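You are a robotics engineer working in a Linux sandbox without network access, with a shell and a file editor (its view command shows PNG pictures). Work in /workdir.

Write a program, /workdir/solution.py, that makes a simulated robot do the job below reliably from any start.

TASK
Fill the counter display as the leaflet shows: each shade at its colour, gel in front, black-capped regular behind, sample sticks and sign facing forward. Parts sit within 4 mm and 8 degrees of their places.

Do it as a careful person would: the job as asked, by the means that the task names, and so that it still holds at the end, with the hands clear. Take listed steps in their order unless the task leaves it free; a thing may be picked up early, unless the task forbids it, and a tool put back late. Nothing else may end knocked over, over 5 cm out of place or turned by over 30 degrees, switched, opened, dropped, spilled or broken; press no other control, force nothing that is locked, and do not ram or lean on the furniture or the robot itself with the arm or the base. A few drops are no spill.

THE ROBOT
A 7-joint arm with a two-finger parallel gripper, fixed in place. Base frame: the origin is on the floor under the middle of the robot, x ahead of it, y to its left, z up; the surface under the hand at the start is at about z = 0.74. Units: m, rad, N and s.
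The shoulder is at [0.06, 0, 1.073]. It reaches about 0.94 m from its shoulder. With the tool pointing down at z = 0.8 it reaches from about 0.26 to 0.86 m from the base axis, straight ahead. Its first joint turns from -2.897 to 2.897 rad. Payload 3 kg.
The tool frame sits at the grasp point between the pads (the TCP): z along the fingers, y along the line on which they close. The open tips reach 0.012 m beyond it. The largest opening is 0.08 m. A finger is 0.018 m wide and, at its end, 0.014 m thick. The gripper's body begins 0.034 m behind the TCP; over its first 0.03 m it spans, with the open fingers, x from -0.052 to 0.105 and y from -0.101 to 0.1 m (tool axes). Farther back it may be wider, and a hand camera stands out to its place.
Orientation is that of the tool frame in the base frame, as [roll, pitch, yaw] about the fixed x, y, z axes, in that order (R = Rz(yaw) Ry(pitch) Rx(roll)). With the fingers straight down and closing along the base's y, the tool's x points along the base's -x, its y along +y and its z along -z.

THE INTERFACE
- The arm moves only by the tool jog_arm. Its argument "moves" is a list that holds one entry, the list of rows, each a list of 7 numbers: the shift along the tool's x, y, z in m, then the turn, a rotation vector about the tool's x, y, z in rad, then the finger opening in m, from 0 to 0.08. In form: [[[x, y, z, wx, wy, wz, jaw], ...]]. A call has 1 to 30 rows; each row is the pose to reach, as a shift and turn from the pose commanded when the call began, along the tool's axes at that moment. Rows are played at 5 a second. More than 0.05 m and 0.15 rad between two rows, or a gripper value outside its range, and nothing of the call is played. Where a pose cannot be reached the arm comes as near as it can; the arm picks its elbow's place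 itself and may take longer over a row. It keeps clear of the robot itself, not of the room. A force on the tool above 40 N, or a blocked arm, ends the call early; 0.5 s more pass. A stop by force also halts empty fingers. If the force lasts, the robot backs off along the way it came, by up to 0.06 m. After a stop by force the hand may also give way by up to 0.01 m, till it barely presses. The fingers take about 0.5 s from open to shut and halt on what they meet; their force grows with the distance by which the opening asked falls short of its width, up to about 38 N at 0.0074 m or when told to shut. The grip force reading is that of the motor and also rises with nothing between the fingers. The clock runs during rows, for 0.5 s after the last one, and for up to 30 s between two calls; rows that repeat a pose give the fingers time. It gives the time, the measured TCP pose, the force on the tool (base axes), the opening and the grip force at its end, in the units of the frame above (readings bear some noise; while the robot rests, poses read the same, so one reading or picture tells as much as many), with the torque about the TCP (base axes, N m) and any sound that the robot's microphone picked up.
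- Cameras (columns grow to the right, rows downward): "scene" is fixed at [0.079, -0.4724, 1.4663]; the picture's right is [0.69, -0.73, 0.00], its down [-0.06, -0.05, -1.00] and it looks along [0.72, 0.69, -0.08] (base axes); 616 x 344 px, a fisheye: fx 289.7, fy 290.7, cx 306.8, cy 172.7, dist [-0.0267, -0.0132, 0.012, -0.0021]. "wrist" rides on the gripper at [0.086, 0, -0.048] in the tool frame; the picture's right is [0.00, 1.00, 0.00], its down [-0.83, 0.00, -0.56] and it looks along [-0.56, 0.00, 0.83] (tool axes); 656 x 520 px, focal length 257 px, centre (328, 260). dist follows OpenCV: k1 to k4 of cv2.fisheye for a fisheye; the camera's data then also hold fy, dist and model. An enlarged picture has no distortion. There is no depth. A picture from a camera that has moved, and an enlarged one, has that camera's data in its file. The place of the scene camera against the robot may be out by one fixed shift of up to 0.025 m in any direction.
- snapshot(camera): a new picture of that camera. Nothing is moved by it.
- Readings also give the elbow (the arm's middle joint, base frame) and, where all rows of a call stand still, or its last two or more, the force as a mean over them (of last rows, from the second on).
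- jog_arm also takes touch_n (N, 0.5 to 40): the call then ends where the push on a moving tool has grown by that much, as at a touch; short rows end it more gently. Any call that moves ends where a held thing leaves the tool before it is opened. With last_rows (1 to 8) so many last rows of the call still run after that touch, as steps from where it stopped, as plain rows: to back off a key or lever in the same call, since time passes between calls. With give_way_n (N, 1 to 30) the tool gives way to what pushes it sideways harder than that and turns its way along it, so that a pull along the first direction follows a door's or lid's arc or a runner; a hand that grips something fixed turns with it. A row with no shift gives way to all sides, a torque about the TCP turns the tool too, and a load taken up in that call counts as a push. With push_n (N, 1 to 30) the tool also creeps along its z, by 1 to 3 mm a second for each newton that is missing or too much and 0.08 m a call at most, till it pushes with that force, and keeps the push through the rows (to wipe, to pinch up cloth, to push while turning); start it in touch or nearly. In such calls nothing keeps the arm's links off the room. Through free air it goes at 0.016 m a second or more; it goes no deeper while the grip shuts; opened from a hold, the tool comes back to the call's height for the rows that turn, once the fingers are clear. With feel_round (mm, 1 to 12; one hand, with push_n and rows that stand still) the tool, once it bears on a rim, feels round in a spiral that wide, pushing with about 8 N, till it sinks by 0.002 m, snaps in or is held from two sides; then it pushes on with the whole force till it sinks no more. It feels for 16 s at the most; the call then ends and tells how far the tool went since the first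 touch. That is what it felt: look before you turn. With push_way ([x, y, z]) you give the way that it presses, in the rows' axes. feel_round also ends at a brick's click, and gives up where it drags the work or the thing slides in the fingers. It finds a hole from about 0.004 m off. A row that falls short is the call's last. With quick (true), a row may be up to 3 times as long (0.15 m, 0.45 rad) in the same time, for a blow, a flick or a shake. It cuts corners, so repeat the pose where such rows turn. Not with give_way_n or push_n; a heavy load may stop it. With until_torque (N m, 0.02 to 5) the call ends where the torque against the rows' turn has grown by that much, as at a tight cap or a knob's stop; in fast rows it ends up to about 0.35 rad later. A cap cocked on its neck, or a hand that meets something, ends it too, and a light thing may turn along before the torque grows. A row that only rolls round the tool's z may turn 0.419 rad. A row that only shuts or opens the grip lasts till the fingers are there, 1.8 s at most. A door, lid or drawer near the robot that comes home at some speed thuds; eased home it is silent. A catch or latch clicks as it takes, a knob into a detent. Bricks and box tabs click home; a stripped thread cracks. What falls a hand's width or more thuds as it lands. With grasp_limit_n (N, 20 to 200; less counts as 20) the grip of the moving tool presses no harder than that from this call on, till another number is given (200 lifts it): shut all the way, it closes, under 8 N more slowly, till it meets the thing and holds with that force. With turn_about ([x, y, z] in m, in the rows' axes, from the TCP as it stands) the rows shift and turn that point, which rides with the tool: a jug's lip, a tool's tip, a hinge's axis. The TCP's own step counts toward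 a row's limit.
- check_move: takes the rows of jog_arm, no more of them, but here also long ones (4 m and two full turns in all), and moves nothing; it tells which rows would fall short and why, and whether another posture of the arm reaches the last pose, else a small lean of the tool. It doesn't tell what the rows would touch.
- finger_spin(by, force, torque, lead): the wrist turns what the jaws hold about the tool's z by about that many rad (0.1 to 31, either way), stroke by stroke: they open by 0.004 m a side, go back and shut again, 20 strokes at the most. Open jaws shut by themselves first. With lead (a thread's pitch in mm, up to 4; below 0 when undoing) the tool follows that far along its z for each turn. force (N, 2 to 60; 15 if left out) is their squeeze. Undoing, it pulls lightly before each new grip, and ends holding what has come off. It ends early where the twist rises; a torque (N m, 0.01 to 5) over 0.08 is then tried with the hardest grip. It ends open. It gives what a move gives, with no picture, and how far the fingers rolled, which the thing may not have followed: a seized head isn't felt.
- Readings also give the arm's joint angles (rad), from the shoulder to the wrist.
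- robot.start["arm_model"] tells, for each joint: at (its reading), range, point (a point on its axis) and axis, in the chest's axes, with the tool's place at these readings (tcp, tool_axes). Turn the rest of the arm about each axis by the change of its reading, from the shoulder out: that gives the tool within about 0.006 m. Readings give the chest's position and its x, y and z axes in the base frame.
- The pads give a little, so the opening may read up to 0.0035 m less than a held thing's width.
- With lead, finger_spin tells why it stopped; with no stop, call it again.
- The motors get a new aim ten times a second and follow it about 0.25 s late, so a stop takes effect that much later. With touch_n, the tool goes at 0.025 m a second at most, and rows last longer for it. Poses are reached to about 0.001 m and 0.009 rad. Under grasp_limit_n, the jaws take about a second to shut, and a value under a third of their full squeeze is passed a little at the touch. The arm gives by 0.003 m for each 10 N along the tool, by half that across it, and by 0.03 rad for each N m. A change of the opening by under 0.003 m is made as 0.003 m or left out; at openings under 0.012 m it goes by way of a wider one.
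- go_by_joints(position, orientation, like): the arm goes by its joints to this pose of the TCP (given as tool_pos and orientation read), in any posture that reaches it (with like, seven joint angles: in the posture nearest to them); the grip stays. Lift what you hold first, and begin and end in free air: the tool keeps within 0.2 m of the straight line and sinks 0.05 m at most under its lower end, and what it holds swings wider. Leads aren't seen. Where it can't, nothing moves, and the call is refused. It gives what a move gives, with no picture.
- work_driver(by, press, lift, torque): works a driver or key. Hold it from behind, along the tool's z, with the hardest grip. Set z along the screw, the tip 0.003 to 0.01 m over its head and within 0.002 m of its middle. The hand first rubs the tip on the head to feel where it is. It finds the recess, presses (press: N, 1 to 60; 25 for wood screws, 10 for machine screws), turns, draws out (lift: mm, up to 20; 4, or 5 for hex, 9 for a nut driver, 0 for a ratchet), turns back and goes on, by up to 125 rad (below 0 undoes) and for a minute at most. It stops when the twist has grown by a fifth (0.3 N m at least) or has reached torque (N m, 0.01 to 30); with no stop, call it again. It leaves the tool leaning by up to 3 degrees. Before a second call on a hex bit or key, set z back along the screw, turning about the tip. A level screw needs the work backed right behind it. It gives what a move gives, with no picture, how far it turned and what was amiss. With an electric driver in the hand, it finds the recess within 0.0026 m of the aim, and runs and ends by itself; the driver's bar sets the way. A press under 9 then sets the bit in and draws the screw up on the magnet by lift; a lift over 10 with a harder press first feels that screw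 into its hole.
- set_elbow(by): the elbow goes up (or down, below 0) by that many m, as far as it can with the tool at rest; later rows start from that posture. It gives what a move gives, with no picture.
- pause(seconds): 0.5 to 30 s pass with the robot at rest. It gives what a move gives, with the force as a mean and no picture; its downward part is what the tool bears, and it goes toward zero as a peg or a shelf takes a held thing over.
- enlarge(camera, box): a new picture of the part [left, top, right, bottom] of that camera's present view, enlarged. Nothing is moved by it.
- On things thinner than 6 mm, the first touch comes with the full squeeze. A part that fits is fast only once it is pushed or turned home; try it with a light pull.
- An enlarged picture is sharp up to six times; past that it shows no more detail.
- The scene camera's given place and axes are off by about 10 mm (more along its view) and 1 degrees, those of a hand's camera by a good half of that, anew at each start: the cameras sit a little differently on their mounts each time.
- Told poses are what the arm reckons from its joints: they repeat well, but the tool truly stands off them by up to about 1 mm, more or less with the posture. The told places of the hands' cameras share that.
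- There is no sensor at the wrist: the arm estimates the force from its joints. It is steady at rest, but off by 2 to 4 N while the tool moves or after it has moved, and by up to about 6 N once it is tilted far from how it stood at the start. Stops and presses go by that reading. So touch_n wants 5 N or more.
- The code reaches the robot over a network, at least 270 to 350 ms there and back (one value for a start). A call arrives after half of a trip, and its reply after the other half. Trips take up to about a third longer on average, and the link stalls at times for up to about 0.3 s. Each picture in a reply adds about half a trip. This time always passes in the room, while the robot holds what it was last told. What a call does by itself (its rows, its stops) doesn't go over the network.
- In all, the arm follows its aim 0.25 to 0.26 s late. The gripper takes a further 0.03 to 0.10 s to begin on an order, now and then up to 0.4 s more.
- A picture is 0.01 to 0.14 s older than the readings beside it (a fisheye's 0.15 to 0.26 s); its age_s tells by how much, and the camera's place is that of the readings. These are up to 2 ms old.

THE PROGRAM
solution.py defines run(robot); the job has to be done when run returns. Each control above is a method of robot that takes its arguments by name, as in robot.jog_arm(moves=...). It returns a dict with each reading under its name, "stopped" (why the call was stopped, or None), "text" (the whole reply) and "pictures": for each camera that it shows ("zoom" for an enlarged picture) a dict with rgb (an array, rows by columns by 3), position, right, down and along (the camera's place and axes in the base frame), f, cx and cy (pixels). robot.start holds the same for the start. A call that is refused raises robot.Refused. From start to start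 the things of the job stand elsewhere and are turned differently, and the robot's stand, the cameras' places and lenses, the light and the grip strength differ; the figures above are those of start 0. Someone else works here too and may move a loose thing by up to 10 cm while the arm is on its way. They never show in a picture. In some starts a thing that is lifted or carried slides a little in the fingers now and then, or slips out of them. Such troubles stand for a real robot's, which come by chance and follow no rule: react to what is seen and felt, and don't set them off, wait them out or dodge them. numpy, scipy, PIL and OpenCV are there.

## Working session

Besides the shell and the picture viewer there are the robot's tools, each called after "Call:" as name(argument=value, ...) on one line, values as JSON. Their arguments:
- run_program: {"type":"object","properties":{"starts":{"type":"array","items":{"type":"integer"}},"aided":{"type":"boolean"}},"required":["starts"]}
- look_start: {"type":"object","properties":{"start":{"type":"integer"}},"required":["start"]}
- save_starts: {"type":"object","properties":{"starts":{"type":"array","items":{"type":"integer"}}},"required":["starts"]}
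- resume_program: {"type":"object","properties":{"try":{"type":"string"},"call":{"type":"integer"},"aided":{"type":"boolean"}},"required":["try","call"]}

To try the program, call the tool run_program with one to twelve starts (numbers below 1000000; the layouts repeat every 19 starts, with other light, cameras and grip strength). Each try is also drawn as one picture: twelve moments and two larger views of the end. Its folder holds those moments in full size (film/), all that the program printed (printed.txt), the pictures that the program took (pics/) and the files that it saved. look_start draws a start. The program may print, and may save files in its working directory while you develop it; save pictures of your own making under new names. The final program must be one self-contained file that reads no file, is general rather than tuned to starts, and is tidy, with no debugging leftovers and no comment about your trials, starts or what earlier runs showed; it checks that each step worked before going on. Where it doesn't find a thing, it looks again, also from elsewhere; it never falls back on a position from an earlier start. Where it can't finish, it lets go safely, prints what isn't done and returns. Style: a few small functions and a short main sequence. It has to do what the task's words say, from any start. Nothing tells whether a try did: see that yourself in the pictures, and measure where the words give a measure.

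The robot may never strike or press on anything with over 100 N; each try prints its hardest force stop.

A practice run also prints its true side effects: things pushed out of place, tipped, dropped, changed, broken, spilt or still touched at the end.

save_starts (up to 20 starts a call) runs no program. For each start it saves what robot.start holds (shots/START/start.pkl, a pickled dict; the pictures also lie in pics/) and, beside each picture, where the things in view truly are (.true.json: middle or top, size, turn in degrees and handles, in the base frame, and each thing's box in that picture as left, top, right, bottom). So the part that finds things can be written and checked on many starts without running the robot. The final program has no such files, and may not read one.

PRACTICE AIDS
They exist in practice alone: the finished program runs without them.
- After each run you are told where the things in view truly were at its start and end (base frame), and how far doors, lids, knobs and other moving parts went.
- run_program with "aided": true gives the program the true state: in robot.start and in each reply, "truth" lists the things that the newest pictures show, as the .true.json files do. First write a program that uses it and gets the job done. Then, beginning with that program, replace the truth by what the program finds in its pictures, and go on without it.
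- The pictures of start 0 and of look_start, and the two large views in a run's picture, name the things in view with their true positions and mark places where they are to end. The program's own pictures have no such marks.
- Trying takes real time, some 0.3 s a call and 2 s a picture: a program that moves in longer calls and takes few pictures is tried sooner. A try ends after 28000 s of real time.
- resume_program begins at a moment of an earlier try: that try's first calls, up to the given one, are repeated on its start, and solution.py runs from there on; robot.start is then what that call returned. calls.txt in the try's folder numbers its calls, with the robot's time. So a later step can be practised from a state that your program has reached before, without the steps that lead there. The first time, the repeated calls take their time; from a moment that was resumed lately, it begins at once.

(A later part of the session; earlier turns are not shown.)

```bash
cd /workdir; mkdir -p dev/p; cat > dev/p/10_geom.py <<'E'
"""Fills the stepped counter display in the leaflet's order: sign, sticks, regular, gel.

Poses are 4 x 4 matrices in the base frame.  The display's frame has x along its rows (pink to
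purple), y toward its back and its origin on the counter.  A part's frame has z along the part,
from its foot up; sticks and sign face along their -y.
"""
import itertools
from collections import namedtuple

import cv2
import numpy as np
from scipy.ndimage import gaussian_filter1d, map_coordinates
from scipy.spatial.transform import Rotation

inv, norm, rad = np.linalg.inv, np.linalg.norm, np.radians
MM = 0.001
UP = np.array([0.0, 0.0, 1.0])


# ---------------------------------------------------------------- poses

def pose(position=(0, 0, 0), axes=np.eye(3)):
    matrix = np.eye(4)
    matrix[:3, :3], matrix[:3, 3] = axes, position
    return matrix


def shift(x=0.0, y=0.0, z=0.0):
    return pose((x, y, z))


def turn(x=0.0, y=0.0, z=0.0):
    return pose(axes=Rotation.from_rotvec([x, y, z]).as_matrix())


def from_vector(v):
    return shift(*v[:3]) @ turn(*v[3:])


def to_vector(matrix):
    return np.r_[matrix[:3, 3], Rotation.from_matrix(matrix[:3, :3]).as_rotvec()]


def carry(matrix, points):
    return np.asarray(points) @ matrix[:3, :3].T + matrix[:3, 3]


def unit(v):
    return v / (norm(v, axis=-1, keepdims=True) + 1e-12)


def along(position, z, x):
    """The frame at a position with this z axis, and its x axis as near to x as can be."""
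    y = unit(np.cross(z, x))
    return pose(position, np.column_stack([np.cross(y, z), y, z]))


def lean_of(matrix):
    return np.arccos(np.clip(matrix[2, 2], -1, 1))

E
cat > dev/p/20_shapes.py <<'E'

# ---------------------------------------------------------------- the kit, as convex pieces (mm)

Piece = namedtuple("Piece", "paint points")

# Hue and its tolerance in degrees, and the least saturation.
SHADES = {"pink": (334, 20, 0.25), "orange": (16, 13, 0.42), "yellow": (64, 18, 0.28),
          "green": (118, 22, 0.25), "blue": (219, 27, 0.30), "purple": (279, 24, 0.22)}
PAINTS = dict(SHADES, leaf=(140, 30, 0.2), cloth=(175, 18, 0.3))
COLUMN = {shade: (i - 2.5) * 44 for i, shade in enumerate(SHADES)}
# For each kind of part: y of its row, height of the rim and depth of the hole.
ROWS = {"sign": (67.5, 60, 20), "stick": (32.5, 60, 15), "regular": (-7.5, 48, 16), "gel": (-55.5, 30, 16)}
COUNTER_Z, BOARD = 0.74, 8 * MM


def box(paint, x, y, z):
    return Piece(paint, np.array(list(itertools.product(x, y, z))) * MM)


def lathe(paint, profile, x=0, y=0):
    a = np.arange(40) * np.pi / 20
    rings = [np.column_stack([x + r * np.cos(a), y + r * np.sin(a), 0 * a + z]) for z, r in profile]
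    return Piece(paint, np.vstack(rings) * MM)


def nail_tip(paint, foot):
    a = np.linspace(0, np.pi, 9)
    profile = [(0, 0.25), (1.5, 0.48), (4, 0.7), (8, 0.87), (14, 0.96), (23, 1.0)]
    rings = [np.column_stack([6 * k * np.cos(a), -0.3 - 3 * k * np.sin(a), 0 * a + foot + z]) for z, k in profile]
    return Piece(paint, np.vstack(rings) * MM)


def shape_of(kind, shade):
    body = [(0, 14.5), (0.6, 15.8), (2, 16.5), (30, 16.3), (34, 15.2), (38, 12.2), (41, 8.5)]
    if kind == "regular":
        return [lathe(shade, body), lathe("dark", [(42, 8.5), (83, 7.4), (84, 6.5)]), lathe(shade, [(84.2, 3.7)])]
    if kind == "gel":
        return [lathe("white", body), lathe("white", [(42, 9.3), (52, 9.3)]), lathe(shade, [(52, 9.4), (75, 9.4)]),
                lathe("white", [(75, 9.3), (76.2, 9.0), (77, 8.3)]), lathe(shade, [(77.2, 7.5)])]
    if kind == "stick":
        return [box("white", (-6, 6), (-1, 1), (0, 48)), nail_tip(shade, 48), nail_tip(shade, 77)]
    return [box("leaf", (-120, 120), (-1.5, 1.5), (0, 140))]


def display_shape():
    pieces = [box("dark", (-120.6, 120.6), (65.6, 69.4), (60,))]
    for shade, x in COLUMN.items():
        pieces += [lathe(shade, [(ROWS[row][1] + 0.3, 21.15)], x, ROWS[row][0]) for row in ("gel", "regular")]
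        pieces += [box(shade, (x - 14, x + 14), (y - 4, y + 4), (60.3,)) for y in (23.5, 41.5)]
    return pieces


def finger_shape(width):
    half = width / 2 / MM
    return [Piece(None, np.vstack([box(None, x, (s * (half + inner), s * (half + outer)), (z,)).points
                                   for x, inner, outer, z in sections]))
            for s in (-1, 1)
            for sections in ([((-9, 9), -0.5, 15, 12), ((-9, 9), -0.5, 15, -8)],
                             [((-9, 9), 5, 15, -4), ((-11, 11), 13, 27, -26), ((-11, 11), 13, 27, -40)])]


class Thing:
    """Something with a known shape, and the pose in which it was last seen."""

    def __init__(self, kind, shade=None):
        self.kind, self.shade, self.pose = kind, shade, None
        self.pieces = display_shape() if kind == "display" else shape_of(kind, shade)
        self.name = f"{shade} {kind}" if shade else kind

E
cat > dev/p/30_view.py <<'E'

# ---------------------------------------------------------------- pictures

class Eye:
    """What is learnt about the hand camera: its error on the mount and its colour cast."""

    def __init__(self, tool, picture):
        self.on_tool = inv(tool) @ told_pose(picture)
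        self.error, self.gain = np.eye(4), np.ones(3, np.float32)


def told_pose(picture):
    axes = np.column_stack([picture["right"], picture["down"], picture["along"]])
    return pose(picture["position"], Rotation.from_matrix(axes).as_matrix())


class View:
    """One picture of the hand camera, with its geometry and maps of the paints in it."""

    def __init__(self, eye, picture, width):
        self.eye, self.raw, self.told = eye, picture["rgb"], told_pose(picture)
        self.f, self.centre = picture["f"], np.array([picture["cx"], picture["cy"]]) - 0.5
        self.tool, self.fingers = self.told @ inv(eye.on_tool), finger_shape(width)
        self.size = np.array(self.raw.shape[1::-1])
        self.develop()

    def develop(self):
        self.rgb = cv2.GaussianBlur(self.raw * self.eye.gain / 255, (0, 0), 0.7)
        self.hsv, self.maps = cv2.cvtColor(self.rgb, cv2.COLOR_RGB2HSV), {}
        self.free = np.ones(self.raw.shape[:2], np.uint8)
        for piece in self.fingers + [box(None, (-22, 22), (-100, 100), (-33, -45))]:
            outline = cv2.convexHull(self.pixels(carry(self.tool, piece.points)).astype(np.int32))
            cv2.fillConvexPoly(self.free, outline, 0)
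            cv2.polylines(self.free, [outline], True, 0, int(self.f / 50))

    def origin(self):
        return (self.told @ self.eye.error)[:3, 3]

    def pixels(self, points, error=None):
        local = carry(inv(self.told @ (self.eye.error if error is None else error)), points)
        return np.clip(local[..., :2] / np.maximum(local[..., 2:], 1e-3) * self.f + self.centre, -3e4, 3e4)

    def at(self, image, pixels):
        """The image's values at these pixels; 0 outside of it."""
        index = np.rint(pixels).astype(int)
        inside = np.all((index >= 0) & (index < self.size), axis=-1)
        index[~inside] = 0
        return image[index[..., 1], index[..., 0]] * inside

    def paint(self, name):
        """How much each pixel looks like this paint, from 0 to 1."""
        if name not in self.maps:
            hue, saturation, value = cv2.split(self.hsv)
            if name == "dark":
                self.maps[name] = ramp(value, 0.42, 0.24) * ramp(saturation * value, 0.16, 0.10)
            elif name == "white":
                self.maps[name] = ramp(saturation, 0.30, 0.16) * ramp(value, 0.22, 0.34)
            else:
                middle, tolerance, least = PAINTS[name]
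                off = np.abs((hue - middle + 180) % 360 - 180)
                self.maps[name] = (ramp(off, tolerance + 3, tolerance - 3) * ramp(saturation, least, least + 0.15)
                                   * ramp(saturation * value, 0.03, 0.10))
        return self.maps[name]


def ramp(x, zero, one):
    return np.clip((x - zero) / (one - zero), 0, 1)


# ---------------------------------------------------------------- fitting outlines to pictures

def outline_points(view, thing, place, others, floor):
    """Visible points on the outlines of a thing's pieces: paint, point on the thing, pixel normal."""
    drawn = [(piece, where, owner) for owner, where in [(thing, place)] + [(t, t.pose) for t in others]
             for piece in owner.pieces]
    origin = view.origin()
    drawn.sort(key=lambda d: -norm(carry(d[1], d[0].points.mean(0)) - origin) - {"display": 2, "sign": 1}.get(d[2].kind, 0))
    order, hulls = np.zeros(view.free.shape, np.int16), []
    for k, (piece, where, _) in enumerate(drawn, 1):
        pixels = view.pixels(carry(where, piece.points))
        corners = cv2.convexHull(pixels.astype(np.float32), returnPoints=False)[:, 0]
        cv2.fillConvexPoly(order, np.rint(pixels[corners] * 4).astype(np.int32), k, shift=2)
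        hulls.append((piece.points[corners], pixels[corners]))
    paints = np.array([None] + [piece.paint for piece, _, _ in drawn])
    for k, ((piece, _, owner), (points, pixels)) in enumerate(zip(drawn, hulls), 1):
        if owner is not thing:
            continue
        sides, steps = np.roll(pixels, -1, 0) - pixels, np.roll(points, -1, 0) - points
        run = np.r_[0, np.cumsum(norm(steps, axis=1))]
        stations = np.arange(0.5 * MM, run[-1], max(1.2 * MM, run[-1] / 150, 3 * norm(place[:3, 3] - origin) / view.f))
        side = np.searchsorted(run, stations) - 1
        samples = points[side] + steps[side] * ((stations - run[side]) / np.diff(run)[side])[:, None]
        normals = unit(sides[side][:, ::-1] * [1, -1])
        world = carry(place, samples)
        spots = view.pixels(world)
        inner, outer = view.at(order, spots - 1.5 * normals), view.at(order, spots + 2 * normals)
        seen = (inner == k) & (outer <= k) & (paints[outer] != piece.paint) & (world[:, 2] > floor)
        seen &= (view.at(view.free, spots + 4 * normals) > 0) & (view.at(view.free, spots - 4 * normals) > 0)
        if seen.any():
            yield piece.paint, samples[seen], normals[seen]


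def find_edges(view, paint, spots, normals, reach):
    """Along each normal, the offset in pixels at which the paint ends, and how clear that edge is."""
    steps = np.arange(-np.ceil(reach) - 3, np.ceil(reach) + 3.1, 0.5)
    line = np.moveaxis(spots[:, None] + normals[:, None] * steps[:, None], -1, 0)[::-1]
    rgb = np.stack([map_coordinates(view.rgb[..., c], line, order=1, mode="nearest") for c in range(3)], -1)
    painted = map_coordinates(view.paint(paint), line, order=1, mode="nearest")
    slope = norm(gaussian_filter1d(rgb, 1.2, axis=1, order=1), axis=2) * 2
    middle, before, after = slope[:, 5:-5], painted[:, :-10], painted[:, 10:]
    peak = (middle >= slope[:, 4:-6]) & (middle >= slope[:, 6:-4])
    clear = middle * peak * before * (1 - after * (0.6 if paint in ("white", "dark") else 0.95))
    best = np.argmax(np.sqrt(clear) * np.exp(-0.7 * (steps[5:-5] / reach) ** 2), axis=1)
    row = np.arange(len(spots))
    left, top, right = (slope[row, best + 5 + d] for d in (-1, 0, 1))
    fine = np.clip(0.25 * (left - right) / np.minimum(left - 2 * top + right, -1e-9), -0.25, 0.25)
    return steps[best + 5] + fine, ramp(clear[row, best], 0.004, 0.03)


def fit(views, thing, start, doubt, others=(), pivot=None, reaches=(5, 3, 2, 1, 1), floor=0.0, calibrate=False):
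    """Moves a thing's model onto its edges in the views.

    doubt tells how far (mm, degrees) it may be from start along and about the pivot's axes.
    Gives its pose and the share of its outline that has an edge under it.  With calibrate, the
    camera's error on its mount is solved for too.
    """
    pivot, eye = start if pivot is None else pivot, views[0].eye
    sigma = np.r_[np.array(doubt[:3]) * MM, rad(doubt[3:])]
    x, behind = np.zeros(6), inv(pivot) @ start
    if calibrate:
        x, sigma = np.r_[x, to_vector(eye.error)], np.r_[sigma, [6 * MM] * 3, [0.012] * 3]

    def place(x):
        return pivot @ from_vector(x[:6]) @ behind

    def misses(x):
        where, error = place(x), from_vector(x[6:]) if calibrate else None
        return np.concatenate([np.sum((view.pixels(carry(where, points), error) - edges) * normals, 1)
                               for view, points, normals, edges in found])

    for reach in reaches:
        found, trust, grain = [], [], []
        for view in views:
            scale = view.f * MM / norm(carry(place(x), thing.pieces[0].points.mean(0)) - view.origin())
            rows = []
            for paint, points, normals in outline_points(view, thing, place(x), others, floor):
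                spots = view.pixels(carry(place(x), points))
                offsets, clear = find_edges(view, paint, spots, normals, max(reach * scale, 2))
                rows.append((points, normals, spots + normals * offsets[:, None]))
                trust.append(clear)
                grain.append(np.full(len(clear), 0.4 + 0.2 * reach * scale))
            if rows:
                found.append((view, *map(np.vstack, zip(*rows))))
        if not found:
            return start, 0.0
        trust, grain = np.concatenate(trust), np.concatenate(grain)
        miss, origin = misses(x), x.copy()
        slopes = np.column_stack([(misses(x + 1e-5 * e) - miss) / 1e-5 for e in np.eye(len(x))])
        for k in range(8):
            left = (miss + slopes @ (x - origin)) / grain
            weight = trust / (1 + (left / max(1, 3 - k)) ** 2) ** 2 / (3 * grain) ** 2
            stiffness = slopes.T @ (slopes * weight[:, None]) + np.diag(sigma ** -2.0)
            x = x - np.linalg.solve(stiffness, slopes.T @ (weight * left * grain) + x / sigma ** 2)
        if calibrate:
            eye.error = from_vector(x[6:])
    return place(x), np.sum((trust > 0.25) * (np.abs(left) < 1.7)) / (len(trust) + 5)

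E
cat > dev/p/40_find.py <<'E'

# ---------------------------------------------------------------- searching pictures

def ring_centres(view):
    """Places of the coloured rings in a view, taken to lie halfway up the display."""
    camera, found = view.told @ view.eye.error, []
    for shade in SHADES:
        contours, _ = cv2.findContours((view.paint(shade) > 0.3).astype(np.uint8) * view.free,
                                       cv2.RETR_LIST, cv2.CHAIN_APPROX_NONE)
        for contour in contours:
            rays = np.c_[(contour[:, 0] - view.centre) / view.f, np.ones(len(contour))] @ camera[:3, :3].T
            if len(contour) > 25 and rays[:, 2].max() < -0.2:
                flat = camera[:2, 3] + rays[:, :2] * (COUNTER_Z + 0.039 - camera[2, 3]) / rays[:, 2:]
                middle = (flat.min(0) + flat.max(0)) / 2
                radii = norm(flat - middle, axis=1)
                if 0.014 < radii.min() and radii.max() < 0.025:
                    found.append((shade, middle))
    return found


def display_likeness(view, place):
    """How many of the display's rings and bars show their colour if it stands in this place."""
    total = 0.0
    for piece in display_shape()[1:]:
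        middle = piece.points.mean(0)
        points = middle + (piece.points - middle) * (0.92 if len(piece.points) > 4 else 0.5)
        spots = view.pixels(carry(place, points))
        total += np.mean(view.at(view.paint(piece.paint), spots) * view.at(view.free, spots))
    return total


def spot_display(view, display):
    """The display's rough pose in a view, or None."""
    guesses = []
    for (a, p), (b, q) in itertools.combinations(ring_centres(view), 2):
        apart = (COLUMN[b] - COLUMN[a]) * MM
        if apart and abs(norm(q - p) - apart) < 0.003 + 0.05 * apart:
            for row in ("gel", "regular"):
                y, z, _ = ROWS[row]
                eye = view.origin()
                centre = eye + (np.r_[p, COUNTER_Z + 0.039] - eye) * (COUNTER_Z + z * MM - eye[2]) / (COUNTER_Z + 0.039 - eye[2])
                guesses.append(along(centre, UP, np.r_[q - p, 0]) @ shift(-COLUMN[a] * MM, -y * MM, -z * MM))
    guesses.sort(key=lambda guess: -display_likeness(view, guess))
    fits = [fit([view], display, guess, (8, 8, 4, 0.3, 0.3, 3))[0] for guess in guesses[:3]]
    best = max(fits, key=lambda place: display_likeness(view, place), default=None)
    return best if best is not None and display_likeness(view, best) > 5 else None


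def colour_cast(views, display):
    """The gains that make the display's top white."""
    points = carry(display.pose, [(x * MM, y * MM, 0.06) for x in range(-150, 151, 10) for y in (52, 58, 75)])
    rgb = np.vstack([np.column_stack([view.at(view.raw[..., c] * view.free, view.pixels(points)) for c in range(3)])
                     for view in views]).astype(np.float32)
    rgb = rgb[(rgb.min(1) > 60) & (rgb.max(1) < 245)]
    return np.median(rgb.mean(1, keepdims=True) / rgb, axis=0) if len(rgb) > 10 else np.ones(3, np.float32)

E
cat > dev/common.py <<'E'
import glob,pickle,sys,time,json
exec(''.join(open(f).read() for f in sorted(glob.glob('/workdir/dev/p/*.py'))))
from PIL import Image
np.set_printoptions(precision=2,suppress=True,linewidth=200)
def toolpose(r): return pose(r['tool_pos'],Rotation.from_euler('xyz',r['orientation']).as_matrix())
def pic(r): return list(r['pictures'].values())[0]
def mmdeg(T): v=to_vector(T); return np.r_[v[:3]*1000,np.degrees(v[3:])]
def overlay(view,things,crop=None,scale=1,floor=0,others=()):
    im=cv2.resize(view.raw,None,fx=scale,fy=scale,interpolation=cv2.INTER_CUBIC); allp=[]
    for t in things:
        for paint,P,N in outline_points(view,t,t.pose,[o for o in list(things)+list(others) if o is not t],floor):
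            U=(view.pixels(carry(t.pose,P))+.5)*scale-.5; allp.append(U)
            for u in U: cv2.circle(im,tuple(np.rint(u*16).astype(int)),12,(255,0,0) if paint not in('pink','orange') else (0,255,255),-1,cv2.LINE_AA,4)
    if crop and allp:
        U=np.vstack(allp); c=(U.min(0)+U.max(0))/2
        im=cv2.getRectSubPix(im,crop,tuple(map(float,np.rint(c))))
    return im
def sheet(ims,cols,name='dev/m.png',rot=True):
    h=max(i.shape[0] for i in ims);w=max(i.shape[1] for i in ims)
    S=np.zeros((h*((len(ims)+cols-1)//cols),w*cols,3),np.uint8)
    for j,i in enumerate(ims): S[j//cols*h:j//cols*h+i.shape[0],j%cols*w:j%cols*w+i.shape[1]]=i[::-1,::-1] if rot else i
    Image.fromarray(S).save('/workdir/'+name)
def survey_data(s):
    d=pickle.load(open(f'/workdir/runs/006_start{s}/out.pkl','rb'))
    eye=Eye(toolpose(d['start']),d['start']['pictures']['wrist'])
    cal=[View(eye,pic(r),0.08) for n,r in d['out'] if n=='cal']
    D=Thing('display'); D.pose=spot_display(cal[0],D)
    eye.gain=colour_cast(cal,D)
    for v in cal: v.develop()
    D.pose,q=fit(cal,D,D.pose,(10,10,6,0.3,0.3,2),reaches=(6,4,3,2,1,1),calibrate=True)
    truth={t['name']:t for n,r in [(0,d['start'])]+d['out'] for t in r['truth']}
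    return d,eye,D,q,truth
E
cat > dev/t1.py <<'E'
exec(open('/workdir/dev/common.py').read())
for s in range(19):
    d=pickle.load(open(f'shots/{s}/start.pkl','rb')); eye=Eye(toolpose(d),d['pictures']['wrist']); v=View(eye,d['pictures']['wrist'],0.08)
    t=time.time(); P=spot_display(v,Thing('display'))
    print(s,None if P is None else (mmdeg(P),round(display_likeness(v,P),1)),round(time.time()-t,1))
for s in (0,2,3,6,7,8,9,12,13,14,17,18):
    t=time.time(); d,eye,D,q,truth=survey_data(s)
    print(s,mmdeg(D.pose),d['D']['centre'],d['D']['yaw'],round(q,2),mmdeg(eye.error),eye.gain,round(time.time()-t,1))
E
python3 dev/t1.py
```

```text
0 None 0.0
1 (array([614.37, 347.54, 742.94,  -0.  ,  -0.03, -44.75]), np.float32(20.6)) 0.4
2 (array([542.53, 416.88, 736.05,   0.07,  -0.06, -44.95]), np.float32(15.7)) 0.3
3 None 0.0
4 (array([ 621.52, -179.89,  746.57,    0.08,    0.02,  -91.6 ]), np.float32(22.4)) 0.4
5 None 0.0
6 None 0.0
7 (array([551.33, 418.26, 750.71,   0.03,  -0.05, -45.16]), np.float32(19.4)) 0.3
8 None 0.0
9 (array([631.92, -99.18, 745.04,  -0.3 ,  -0.25, -89.65]), np.float32(17.8)) 0.3
10 None 0.0
11 None 0.0
12 (array([ 383.36, -503.2 ,  741.61,    0.14,    0.09, -134.72]), np.float32(22.8)) 0.5
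13 None 0.0
14 None 0.1
15 (array([ 630.66, -134.58,  739.86,   -0.02,   -0.02,  -89.32]), np.float32(16.7)) 0.2
16 None 0.0
17 None 0.0
18 (array([538.13, 412.28, 741.19,  -0.08,  -0.02, -44.91]), np.float32(16.6)) 0.2
0 [540.49 414.13 740.03  -0.08   0.   -44.93] [0.541, 0.413, 0.774] -45.0 0.99 [ 1.97 -0.31 -2.95 -0.71  0.15 -0.3 ] [1.01 0.98 1.02] 1.3
2 [541.   414.16 740.66   0.09  -0.19 -44.5 ] [0.541, 0.413, 0.774] -45.0 1.0 [-3.56  6.5  -7.97  0.4   0.01 -0.73] [0.96 0.99 1.05] 1.3
3 [541.21 412.44 740.78  -0.01  -0.13 -44.96] [0.541, 0.413, 0.774] -45.0 0.98 [ 2.03  5.2  -5.6   0.48  0.41 -0.27] [0.99 0.98 1.02] 1.2
6 [ 625.14 -138.9   740.33    0.04    0.08  -90.11] [0.625, -0.14, 0.774] -90.0 0.96 [ 5.26 -1.36 -8.25 -0.37 -0.07  0.23] [0.98 0.98 1.04] 1.2
7 [542.35 414.54 740.45   0.22  -0.   -45.32] [0.541, 0.413, 0.774] -45.0 0.99 [ 0.26 -8.35  3.72  0.46 -0.49 -0.17] [0.96 0.99 1.05] 1.1
8 [541.68 413.38 740.62   0.05   0.03 -45.23] [0.541, 0.413, 0.774] -45.0 0.98 [-4.19  2.33  1.15 -0.38 -0.34  0.48] [0.98 0.99 1.03] 1.3
9 [625.84 -89.46 740.42   0.11  -0.05 -90.21] [0.625, -0.09, 0.774] -90.0 0.98 [ 6.88 -4.79 -3.98 -0.11  0.57  0.79] [0.99 0.99 1.02] 1.2
12 [ 378.61 -504.99  740.5     0.04    0.16 -134.92] [0.378, -0.505, 0.774] -135.0 0.98 [-0.28 -1.31  0.37  0.43 -0.4   0.25] [0.99 1.   1.01] 1.2
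13 [624.11 -88.31 740.82  -0.19  -0.04 -89.78] [0.625, -0.09, 0.774] -90.0 0.97 [-2.33  2.36  2.37  0.17  0.86 -0.28] [0.95 0.99 1.07] 1.3
14 [238.53 624.56 740.85   0.09  -0.03   0.2 ] [0.24, 0.625, 0.774] 0.0 0.99 [ 3.16 -0.51  1.41 -0.16  0.3  -0.24] [0.96 0.99 1.05] 1.2
17 [624.22 -89.   740.31   0.02   0.13 -90.12] [0.625, -0.09, 0.774] -90.0 0.97 [-1.19  1.9  -2.27 -0.1  -0.04  0.02] [0.96 0.99 1.04] 1.3
18 [540.47 413.27 740.27   0.13  -0.01 -45.2 ] [0.541, 0.413, 0.774] -45.0 0.98 [-0.24  3.35  6.18  0.13  0.26  0.18] [0.95 0.99 1.07] 1.2
```

```bash
cd /workdir; cat > dev/t2.py <<'E'
exec(open('/workdir/dev/common.py').read())
ims=[]
def tp(t,D,az=None):
    h=t['size'][2]
    if az is None: return pose(np.array(t['centre'])-[0,0,h/2],D.pose[:3,:3])
    a=D.pose[:3,:3]@np.array([np.cos(az),np.sin(az),0]); return along(np.array(t['centre'])-a*h/2,a,UP)
for s,items in((0,[('orange','regular',np.pi),('pink','regular',None),('blue','gel',None)]),(9,[('purple','gel',np.pi),('green','gel',np.pi),('yellow','gel',None)])):
    d,eye,D,q,truth=survey_data(s)
    V=[View(eye,pic(r),0.08) for n,r in d['out'] if n.startswith('sur')]
    for sh,k,az in items:
        t=Thing(k,sh); T=tp(truth[f'{sh} {k} tester'],D,az)
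        t.pose,q=fit(V[:3],t,T,(3,3,3,2,2,0.01))
        print(t.name,q,mmdeg(inv(T)@t.pose))
        ims.append(overlay(V[1],[t],(600,420),3))
sheet(ims,3)
E
python3 dev/t2.py
```

```text
orange regular 0.767515923566879 [ 1.04  1.55  0.45  2.25  0.56 -0.  ]
pink regular 0.5182724252491694 [-0.3  -0.04 -0.98 -1.06 -0.66  0.  ]
blue gel 0.7870370370370371 [-0.17  0.55 -0.33 -0.21 -0.03  0.  ]Traceback (most recent call last):
  File "/workdir/dev/t2.py", line 11, in <module>
    t=Thing(k,sh); T=tp(truth[f'{sh} {k} tester'],D,az)
                        ~~~~~^^^^^^^^^^^^^^^^^^^^
KeyError: 'purple gel tester'
```

View /workdir/dev/m.png

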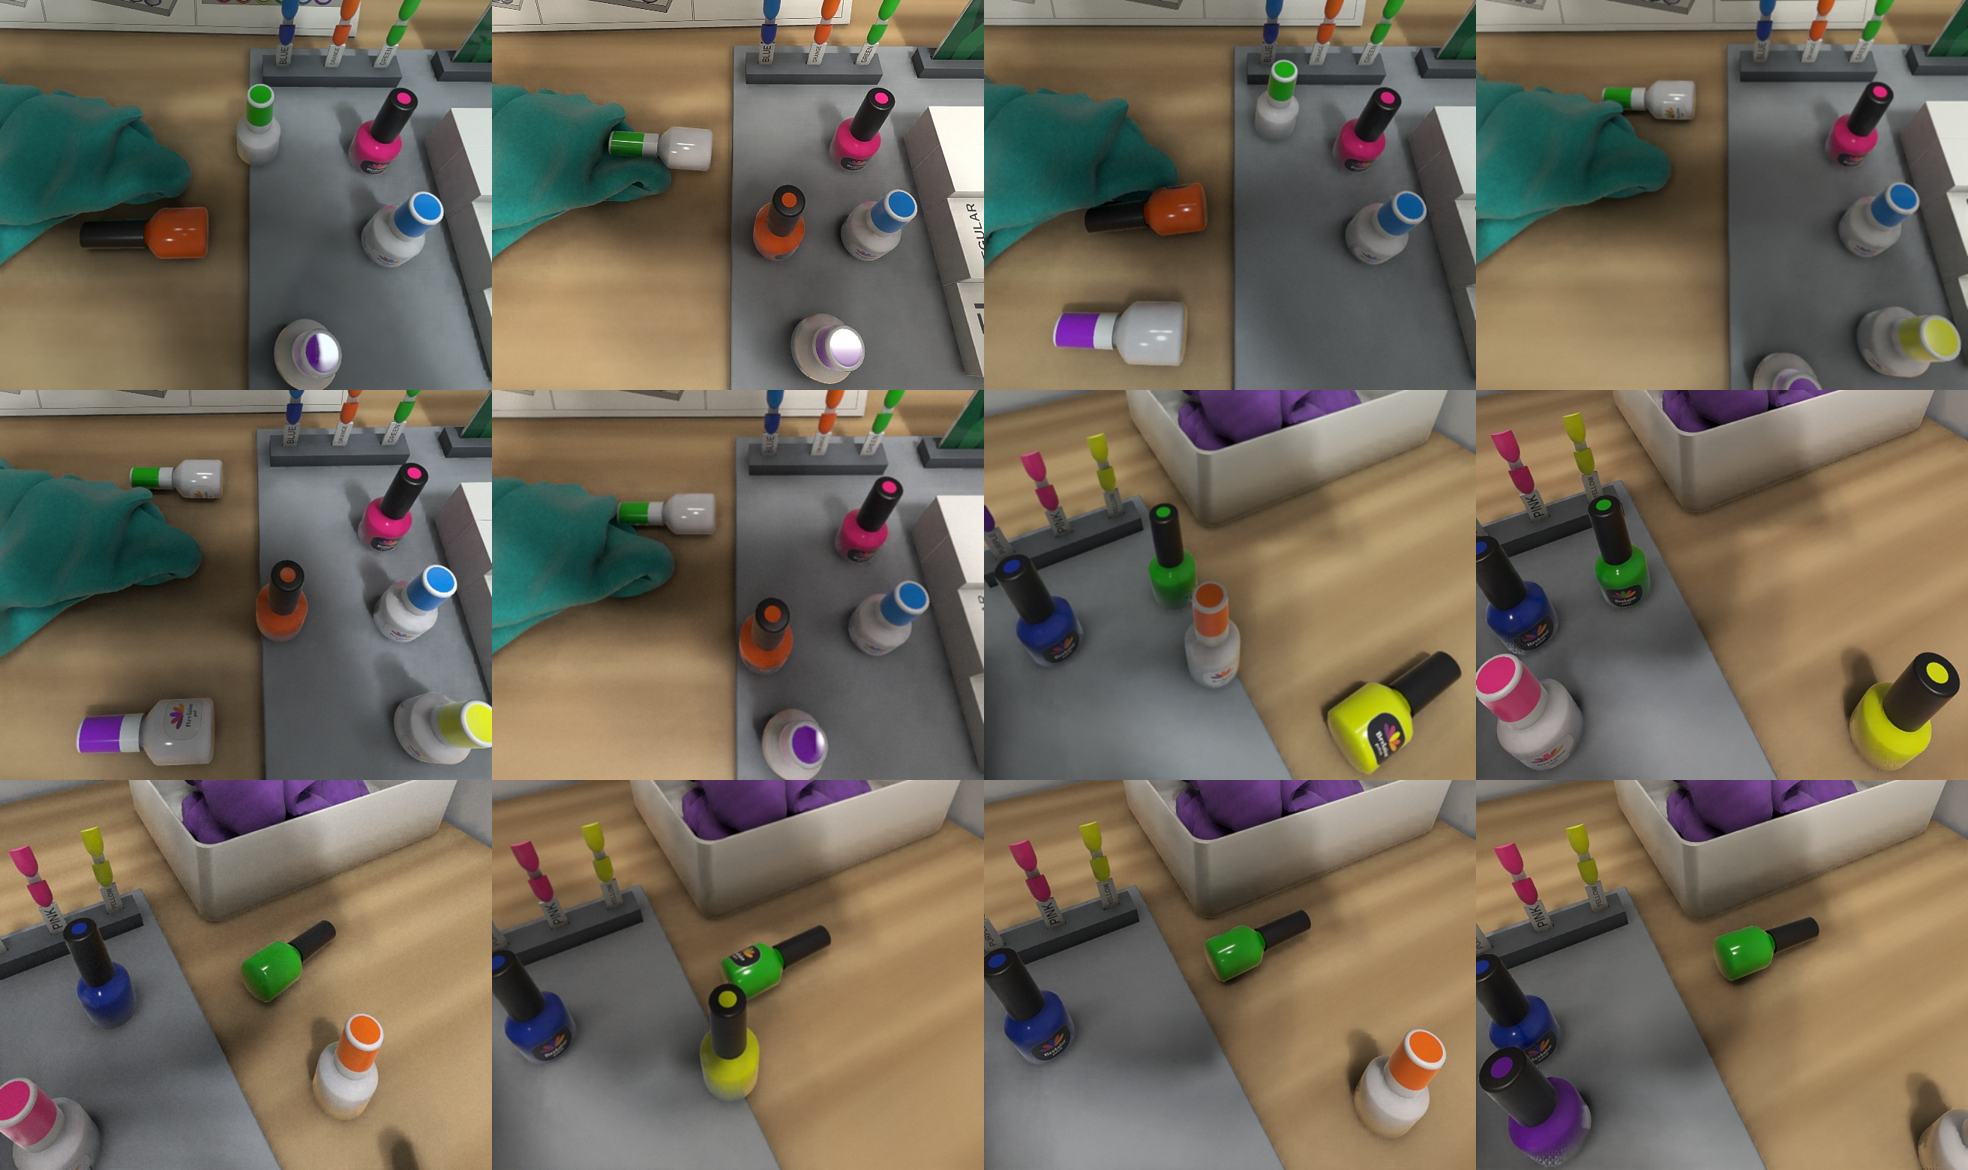

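```bash
cd /workdir; python3 - <<'E'
s=open('dev/p/40_find.py').read()
a=s.index('def ring_centres'); b=s.index('def display_likeness')
s=s[:a]+'''def ring_centres(view):
    """Likely places of the coloured rings in a view, taken to lie halfway up the display."""
    steps = np.arange(-0.6, 0.6, 2 * MM)
    grid = np.stack(np.meshgrid(steps, steps, [0]), -1)[:, :, 0] + [*view.origin()[:2], COUNTER_Z + 0.039]
    spots = view.pixels(grid)
    radius = 2 * np.hypot(*np.mgrid[-13:14, -13:14])
    ring, hole = np.abs(radius - 19.4) < 2.5, (radius < 14) | (np.abs(radius - 25) < 1)
    found = []
    for shade in SHADES:
        flat = view.at(view.paint(shade) * view.free, spots)
        match = cv2.filter2D(flat, -1, ring / ring.sum() - 2.0 * hole / hole.sum())
        peaks = (match > 0.15) & (match == cv2.dilate(match, np.ones((15, 15))))
        found += [(shade, centre) for centre in grid[peaks][np.argsort(-match[peaks])[:3]]]
    return found


'''+s[b:]
a=s.index('    guesses = []'); b=s.index('    guesses.sort')
s=s[:a]+'''    guesses, origin = [], view.origin()
    for (a, p), (b, q) in itertools.combinations(ring_centres(view), 2):
        apart = (COLUMN[b] - COLUMN[a]) * MM
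        if apart and abs(norm(q - p) - apart) < 0.004 + 0.06 * apart:
            for y, z, _ in (ROWS["gel"], ROWS["regular"]):
                centre = origin + (p - origin) * (COUNTER_Z + z * MM - origin[2]) / (p[2] - origin[2])
                guesses.append(along(centre, UP, q - p) @ shift(-COLUMN[a] * MM, -y * MM, -z * MM))
'''+s[b:]
s=s.replace("display_likeness(view, best) > 5","display_likeness(view, best) > 4")
open('dev/p/40_find.py','w').write(s)
E
cat > dev/p/50_arm.py <<'E'

# ---------------------------------------------------------------- the arm

def hand_at(frame, position, heading=0.0, tilt=0.0):
    """A tool pose in a frame.  Heading 0 looks along the frame's y; tilt swings the fingers that way."""
    return frame @ shift(*position) @ turn(z=heading) @ turn(x=tilt) @ along((0, 0, 0), -UP, (0, -1, 0))


def between(start, end, step=0.04, angle=0.13):
    """Evenly spaced poses on the straight way from start to end, without start."""
    v = to_vector(inv(start) @ end)
    count = int(max(norm(v[:3]) / step, norm(v[3:]) / angle)) + 1
    return [start @ from_vector(v * k / count) for k in range(1, count + 1)]


class Arm:
    """The robot's controls, in poses of the base frame."""

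    def __init__(self, robot):
        self.robot, self.jaw = robot, 0.08
        self.read(robot.start)
        self.eye = Eye(self.pose, robot.start["pictures"]["wrist"])

    def read(self, reply):
        self.pose = pose(reply["tool_pos"], Rotation.from_euler("xyz", reply["orientation"]).as_matrix())
        self.width, self.joints, self.stopped = reply["width"], reply["joint angles"], reply["stopped"]
        self.force, self.text = np.array(reply["wrist_force"]), reply["text"]

    def rows(self, poses):
        return [[[*map(float, to_vector(inv(self.pose) @ p)), float(self.jaw)] for p in poses]]

    def play(self, poses, **options):
        """Runs through the poses; tells whether the arm got to the end."""
        for k in range(0, len(poses), 28):
            part = poses[k:k + 28]
            self.read(self.robot.jog_arm(moves=self.rows(part), **options))
            if self.stopped:
                return False
        return True

    def move(self, *targets, step=0.04, **options):
        corners = [self.pose, *targets]
        return self.play([p for a, b in zip(corners, targets) for p in between(a, b, step)] + [targets[-1]], **options)

    def settle(self, target, tolerance=0.15 * MM):
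        """Goes to a near pose and trims what the servo leaves over."""
        for _ in range(4):
            off = to_vector(inv(self.pose) @ target)
            if norm(off[:3]) + 0.06 * norm(off[3:]) < tolerance or not self.move(target):
                break

    def grip(self, jaw, **options):
        self.jaw = float(np.clip(jaw, 0, 0.08))
        self.play([self.pose], **options)

    def look(self, points=None, margin=0.012):
        """A new view: the whole picture, or enlarged round these points."""
        if points is None:
            return View(self.eye, self.robot.snapshot(camera="wrist")["pictures"]["wrist"], self.width)
        lens = self.robot.start["pictures"]["wrist"]
        size = np.array(lens["rgb"].shape[1::-1])
        local = carry(inv(self.pose @ self.eye.on_tool @ self.eye.error), points)
        depth = np.maximum(local[:, 2:], 0.02)
        spots, room = local[:, :2] / depth * lens["f"] + [lens["cx"], lens["cy"]], margin / depth * lens["f"]
        low, high = np.maximum((spots - room).min(0), 0), np.minimum((spots + room).max(0), size)
        half = np.clip(np.max((high - low) / size), 1 / 6, 0.9) * size / 2
        middle = np.clip((low + high) / 2, half, size - half)
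        window = [int(round(v)) for v in (*(middle - half), *(middle + half))]
        return View(self.eye, self.robot.enlarge(camera="wrist", box=window)["pictures"]["zoom"], self.width)

E
cat > dev/build.sh <<'E'
#!/bin/bash
# build.sh [extra files appended after the parts]
cd /workdir; cat dev/p/*.py "$@" > solution.py; python3 -c "import ast;ast.parse(open('solution.py').read())"
E
chmod +x dev/build.sh
cat > dev/x_common.py <<'E'

import pickle
np.set_printoptions(precision=2,suppress=True,linewidth=200)
def mmdeg(T): v=to_vector(T); return np.r_[v[:3]*1000,np.degrees(v[3:])]
def allpts(t,T=None): return carry(t.pose if T is None else T,np.vstack([p.points for p in t.pieces]))
def x_calibrate(arm):
    D=Thing('display'); t=[t for t in arm.robot.start['truth'] if 'display' in t['name']][0]
    D.pose=pose([*t['centre'][:2],0.74])@turn(z=rad(t['yaw']))
    arm.move(pose([*arm.pose[:2,3],1.02],arm.pose[:3,:3]))
    V=[]
    for p,h,tl in [((0,-0.02,0.24),0,0),((0.03,0,0.21),1.4,0),((-0.03,0,0.21),-1.4,0),((0,-0.04,0.19),0,0.55)]:
        arm.move(hand_at(D.pose,p,h,tl)); V.append(arm.look(allpts(D)))
    arm.eye.gain=colour_cast(V,D)
    for v in V: v.develop()
    D.pose,q=fit(V,D,D.pose,(10,10,6,0.3,0.3,2),reaches=(8,6,4,3,2,1,1),calibrate=True)
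    print('display',mmdeg(D.pose),q,mmdeg(arm.eye.error))
    return D
def dump(name,**kw):
    def pk(v):
        if isinstance(v,View): return dict(view=True,rgb=v.raw,told=v.told,f=v.f,centre=v.centre,width=2*abs(v.fingers[0].points[0,1])+0.001)
        if isinstance(v,Eye): return dict(eye=True,**v.__dict__)
        if isinstance(v,(list,tuple)): return [pk(x) for x in v]
        if isinstance(v,dict): return {k:pk(x) for k,x in v.items()}
        return v
    pickle.dump(pk(kw),open(name,'wb'))
E
cat >> dev/common.py <<'E'
def load(name):
    d=pickle.load(open('/workdir/'+name,'rb')); eye=Eye.__new__(Eye); eye.__dict__.update(d['eye'])
    def up(v):
        if isinstance(v,dict) and v.get('view'):
            T=v['told']; return View(eye,dict(rgb=v['rgb'],position=T[:3,3],right=T[:3,0],down=T[:3,1],along=T[:3,2],f=v['f'],cx=v['centre'][0]+.5,cy=v['centre'][1]+.5),v['width'])
        if isinstance(v,list): return [up(x) for x in v]
        if isinstance(v,dict): return {k:up(x) for k,x in v.items()}
        return v
    d=up(d); d['eye']=eye; return d
E
cat > dev/x1.py <<'E'
def run(robot):
    arm=Arm(robot); D=x_calibrate(arm); F=D.pose; out={}
    def views(name,c,size,poses):
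        out[name]=[]
        for p,h,t in poses:
            arm.move(hand_at(F,np.add(c,p),h,t)); out[name].append(arm.look(carry(F,box(None,*size).points+c),0.004))
    arm.move(hand_at(F,(-0.3,-0.05,0.25)))
    views('gel',(-0.369,-0.066,0.016),((-42,42),(-17,17),(-16,16)),[((0,0.03,0.08),0,0),((0,0.0,0.06),0,0.4),((-0.02,0,0.09),0.9,0),((0.0,0.0,0.11),-0.7,0)])
    arm.move(hand_at(F,(-0.228,0.05,0.2)))
    views('stick',(-0.228,0.1425,0.065),((-8,8),(-4,4),(-45,45)),[((0,-0.01,0.085),0,0.3),((0,0,0.085),0.7,0.2),((0,0,0.085),-0.7,0.2)])
    arm.move(hand_at(F,(-0.2,0.0,0.22)),hand_at(F,(0.3,0.0,0.22)))
    views('reg',(0.349,-0.117,0.042),((-17,17),(-17,17),(-42,42)),[((0,-0.0,0.08),0,0.3),((0,0,0.07),-0.9,0.6),((0,0,0.08),0.7,0.2),((0,0.04,0.1),0,0)])
    arm.move(hand_at(F,(0.2,0.0,0.22)))
    views('stick2',(0.185,0.1425,0.065),((-8,8),(-4,4),(-45,45)),[((0,-0.01,0.085),0,0.3),((0,0,0.115),1.2,0.0),((0,0,0.115),1.57,0.0),((-0.03,0,0.115),-1.57,0.0)])
    arm.move(hand_at(F,(0.0,0.0,0.22)))
    T=hand_at(F,(0,0.0,0.15),0,0.4); arm.move(T); print('err',mmdeg(inv(T)@arm.pose))
    for i in range(3): arm.move(T); print('trim',mmdeg(inv(T)@arm.pose),arm.force)
    for d in [(0.3,0,0),(0.3,0,0),(-0.5,0,0),(0,0.3,0),(0,-0.6,0),(0,0,-5),(0,0,-5),(0,0,10),(0.5,0.5,0)]:
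        T=F@shift(*np.array(d)*MM)@inv(F)@T; arm.move(T); print(d,mmdeg(inv(T)@arm.pose),arm.force)
    print(arm.text)
    r=robot.check_move(moves=arm.rows([hand_at(F,(0.1,0,0.2)),hand_at(F,(0.3,0.3,0.2)),hand_at(F,(0.1,0,0.2))])); print(r)
    r=robot.check_move(moves=arm.rows([hand_at(F,(0.1,0,0.2))])); print(r)
    r=robot.check_move(moves=arm.rows([hand_at(F,(0.1,0,0.2),-1.5),hand_at(F,(0.1,0,0.2),-2.9)])); print(r)
    dump('out.pkl',eye=arm.eye,F=F,**out)
E
dev/build.sh dev/x_common.py dev/x1.py; python3 dev/t1.py 2>&1 | head -19
```

```text
0 (array([538.4 , 411.24, 734.98,  -0.03,   0.09, -45.25]), np.float32(16.8)) 0.5
1 (array([614.37, 347.54, 742.94,  -0.  ,  -0.04, -44.75]), np.float32(20.6)) 0.4
2 (array([542.52, 416.87, 736.05,   0.07,  -0.06, -44.94]), np.float32(15.7)) 0.4
3 (array([544.22, 404.45, 735.9 ,  -0.05,   0.01, -44.91]), np.float32(6.9)) 0.3
4 (array([ 621.53, -179.91,  746.55,    0.08,    0.02,  -91.6 ]), np.float32(22.4)) 0.4
5 (array([625.34, -84.4 , 736.4 ,  -0.03,   0.06, -90.07]), np.float32(11.4)) 0.4
6 None 0.3
7 (array([551.36, 418.28, 750.66,   0.03,  -0.05, -45.17]), np.float32(19.4)) 0.4
8 (array([534.2 , 420.14, 738.93,  -0.05,   0.04, -44.79]), np.float32(7.3)) 0.3
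9 (array([631.93, -99.19, 745.04,  -0.3 ,  -0.26, -89.65]), np.float32(17.8)) 0.4
10 (array([532.61, 411.79, 731.55,  -0.02,   0.1 , -45.48]), np.float32(14.6)) 0.4
11 (array([608.39, 340.1 , 737.29,  -0.1 ,   0.03, -44.63]), np.float32(9.8)) 0.4
12 (array([ 383.36, -503.2 ,  741.61,    0.14,    0.09, -134.72]), np.float32(22.8)) 0.5
13 (array([627.52, -93.45, 739.38,  -0.01,   0.03, -90.29]), np.float32(4.7)) 0.4
14 None 0.3
15 (array([ 630.67, -134.6 ,  739.85,   -0.02,   -0.02,  -89.32]), np.float32(16.7)) 0.4
16 None 0.2
17 None 0.3
18 (array([538.16, 412.35, 741.13,  -0.08,  -0.01, -44.88]), np.float32(16.4)) 0.4
```

Call:
run_program(starts=[9], aided=true)

```text
start 9: the program ran to its end; ended at 103 s after 60 calls; force stops 0; side effects: none; picture: runs/007_start9/film.png
truly, at the start (base frame, m): stepped counter display middle [0.625, -0.09, 0.774], turned -90.0 degrees; pink gel tester middle [0.412, -0.296, 0.779], turned -126.0 degrees; pink regular tester middle [0.69, 0.115, 0.79], turned -90.0 degrees; pink sample stick middle [0.767, -0.318, 0.798], turned -90.0 degrees; orange gel tester middle [0.625, -0.358, 0.787], turned -124.0 degrees; orange regular tester middle [0.626, 0.197, 0.79], turned 15.0 degrees; orange sample stick middle [0.767, 0.138, 0.798], turned -90.0 degrees; yellow gel tester middle [0.56, 0.115, 0.787], turned -124.0 degrees; yellow regular tester middle [0.508, -0.439, 0.782], turned -64.0 degrees; yellow sample stick middle [0.767, -0.361, 0.798], turned -90.0 degrees; green gel tester middle [0.741, 0.279, 0.756], turned 178.0 degrees; green regular tester middle [0.693, -0.423, 0.782], turned -167.0 degrees; green sample stick middle [0.767, 0.095, 0.798], turned -90.0 degrees; blue gel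 tester middle [0.625, 0.115, 0.787], turned -107.0 degrees; blue regular tester middle [0.69, -0.295, 0.79], turned -73.0 degrees; blue sample stick middle [0.767, 0.181, 0.798], turned -90.0 degrees
truly, at the end (base frame, m): stepped counter display middle [0.625, -0.09, 0.774], turned -90.0 degrees; pink gel tester middle [0.412, -0.296, 0.779], turned -126.0 degrees; pink regular tester middle [0.69, 0.115, 0.79], turned -90.0 degrees; pink sample stick middle [0.767, -0.318, 0.798], turned -90.0 degrees; orange gel tester middle [0.625, -0.358, 0.787], turned -124.0 degrees; orange sample stick middle [0.767, 0.138, 0.798], turned -90.0 degrees; yellow gel tester middle [0.56, 0.115, 0.787], turned -124.0 degrees; yellow regular tester middle [0.508, -0.439, 0.782], turned -64.0 degrees; yellow sample stick middle [0.767, -0.361, 0.798], turned -90.0 degrees; green gel tester middle [0.741, 0.279, 0.756], turned 178.0 degrees; green regular tester middle [0.693, -0.423, 0.782], turned -167.0 degrees; green sample stick middle [0.767, 0.095, 0.798], turned -90.0 degrees; blue gel tester middle [0.625, 0.115, 0.787], turned -107.0 degrees; blue regular tester middle [0.69, -0.295, 0.79], turned -73.0 degrees; blue sample stick middle [0.767, 0.181, 0.798], turned -90.0 degrees; purple regular tester middle [0.547, -0.325, 0.79], turned -75.0 degrees
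text': 'every row is in reach', 'every row is in reach': '', 'truth': [{'name': 'stepped counter display', 'centre': [0.625, -0.09, 0.774], 'size': [0.316, 0.159, 0.052], 'yaw': -90.0, 'tilt': 0, 'foot_top_z': [0.748, 0.8]}, {'name': 'pink gel tester', 'centre': [0.412, -0.296, 0.779], 'size': [0.033, 0.033, 0.077], 'yaw': -126.0, 'tilt': 0, 'foot_top_z': [0.74, 0.817]}, {'name': 'pink regular tester', 'centre': [0.69, 0.115, 0.79], 'size': [0.033, 0.033, 0.084], 'yaw': -90.0, 'tilt': 0, 'foot_top_z': [0.748, 0.832]}, {'name': 'pink sample stick', 'centre': [0.767, -0.318, 0.798], 'size': [0.012, 0.004, 0.1], 'yaw': -90.0, 'tilt': 2, 'foot_top_z': [0.748, 0.848]}, {'name': 'orange gel tester', 'centre': [0.625, -0.358, 0.787], 'size': [0.033, 0.033, 0.077], 'yaw': -124.0, 'tilt': 0, 'foot_top_z': [0.748, 0.825]}, {'name': 'orange regular tester', 'centre': [0.626, 0.197, 0.79], 'size': [0.033, 0.033, 0.084], 'yaw': 15.0, 'tilt': 0, 'foot_top_z': [0.748, 0.832]}, {'name': 'orange sample stick', 'centre': [0.767, 0.138, 0.798], 'size': [0.012, 0.004, 0.1], 'yaw': -90.0, 'tilt': 2, 'foot_top_z': [0.748, 0.848]}, {'name': 'yellow gel tester', 'centre': [0.56, 0.115, 0.787], 'size': [0.033, 0.033, 0.077], 'yaw': -124.0, 'tilt': 0, 'foot_top_z': [0.748, 0.825]}, {'name': 'yellow regular tester', 'centre': [0.508, -0.439, 0.782], 'size': [0.033, 0.033, 0.084], 'yaw': -64.0, 'tilt': 0, 'foot_top_z': [0.74, 0.824]}, {'name': 'yellow sample stick', 'centre': [0.767, -0.361, 0.798], 'size': [0.012, 0.004, 0.1], 'yaw': -90.0, 'tilt': 2, 'foot_top_z': [0.748, 0.848]}, {'name': 'green gel tester', 'centre': [0.741, 0.279, 0.756], 'size': [0.033, 0.033, 0.077], 'yaw': 178.0, 'tilt': 90, 'foot_top_z': [0.737, 0.775]}, {'name': 'green regular tester', 'centre': [0.693, -0.423, 0.782], 'size':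 [0.033, 0.033, 0.084], 'yaw': -167.0, 'tilt': 0, 'foot_top_z': [0.74, 0.824]}, {'name': 'green sample stick', 'centre': [0.767, 0.095, 0.798], 'size': [0.012, 0.004, 0.1], 'yaw': -90.0, 'tilt': 2, 'foot_top_z': [0.748, 0.848]}, {'name': 'blue gel tester', 'centre': [0.625, 0.115, 0.787], 'size': [0.033, 0.033, 0.077], 'yaw': -107.0, 'tilt': 0, 'foot_top_z': [0.748, 0.825]}, {'name': 'blue regular tester', 'centre': [0.69, -0.295, 0.79], 'size': [0.033, 0.033, 0.084], 'yaw': -73.0, 'tilt': 0, 'foot_top_z': [0.748, 0.832]}, {'name': 'blue sample stick', 'centre': [0.767, 0.181, 0.798], 'size': [0.012, 0.004, 0.1], 'yaw': -90.0, 'tilt': 2, 'foot_top_z': [0.748, 0.848]}], 'pictures': {}}
```

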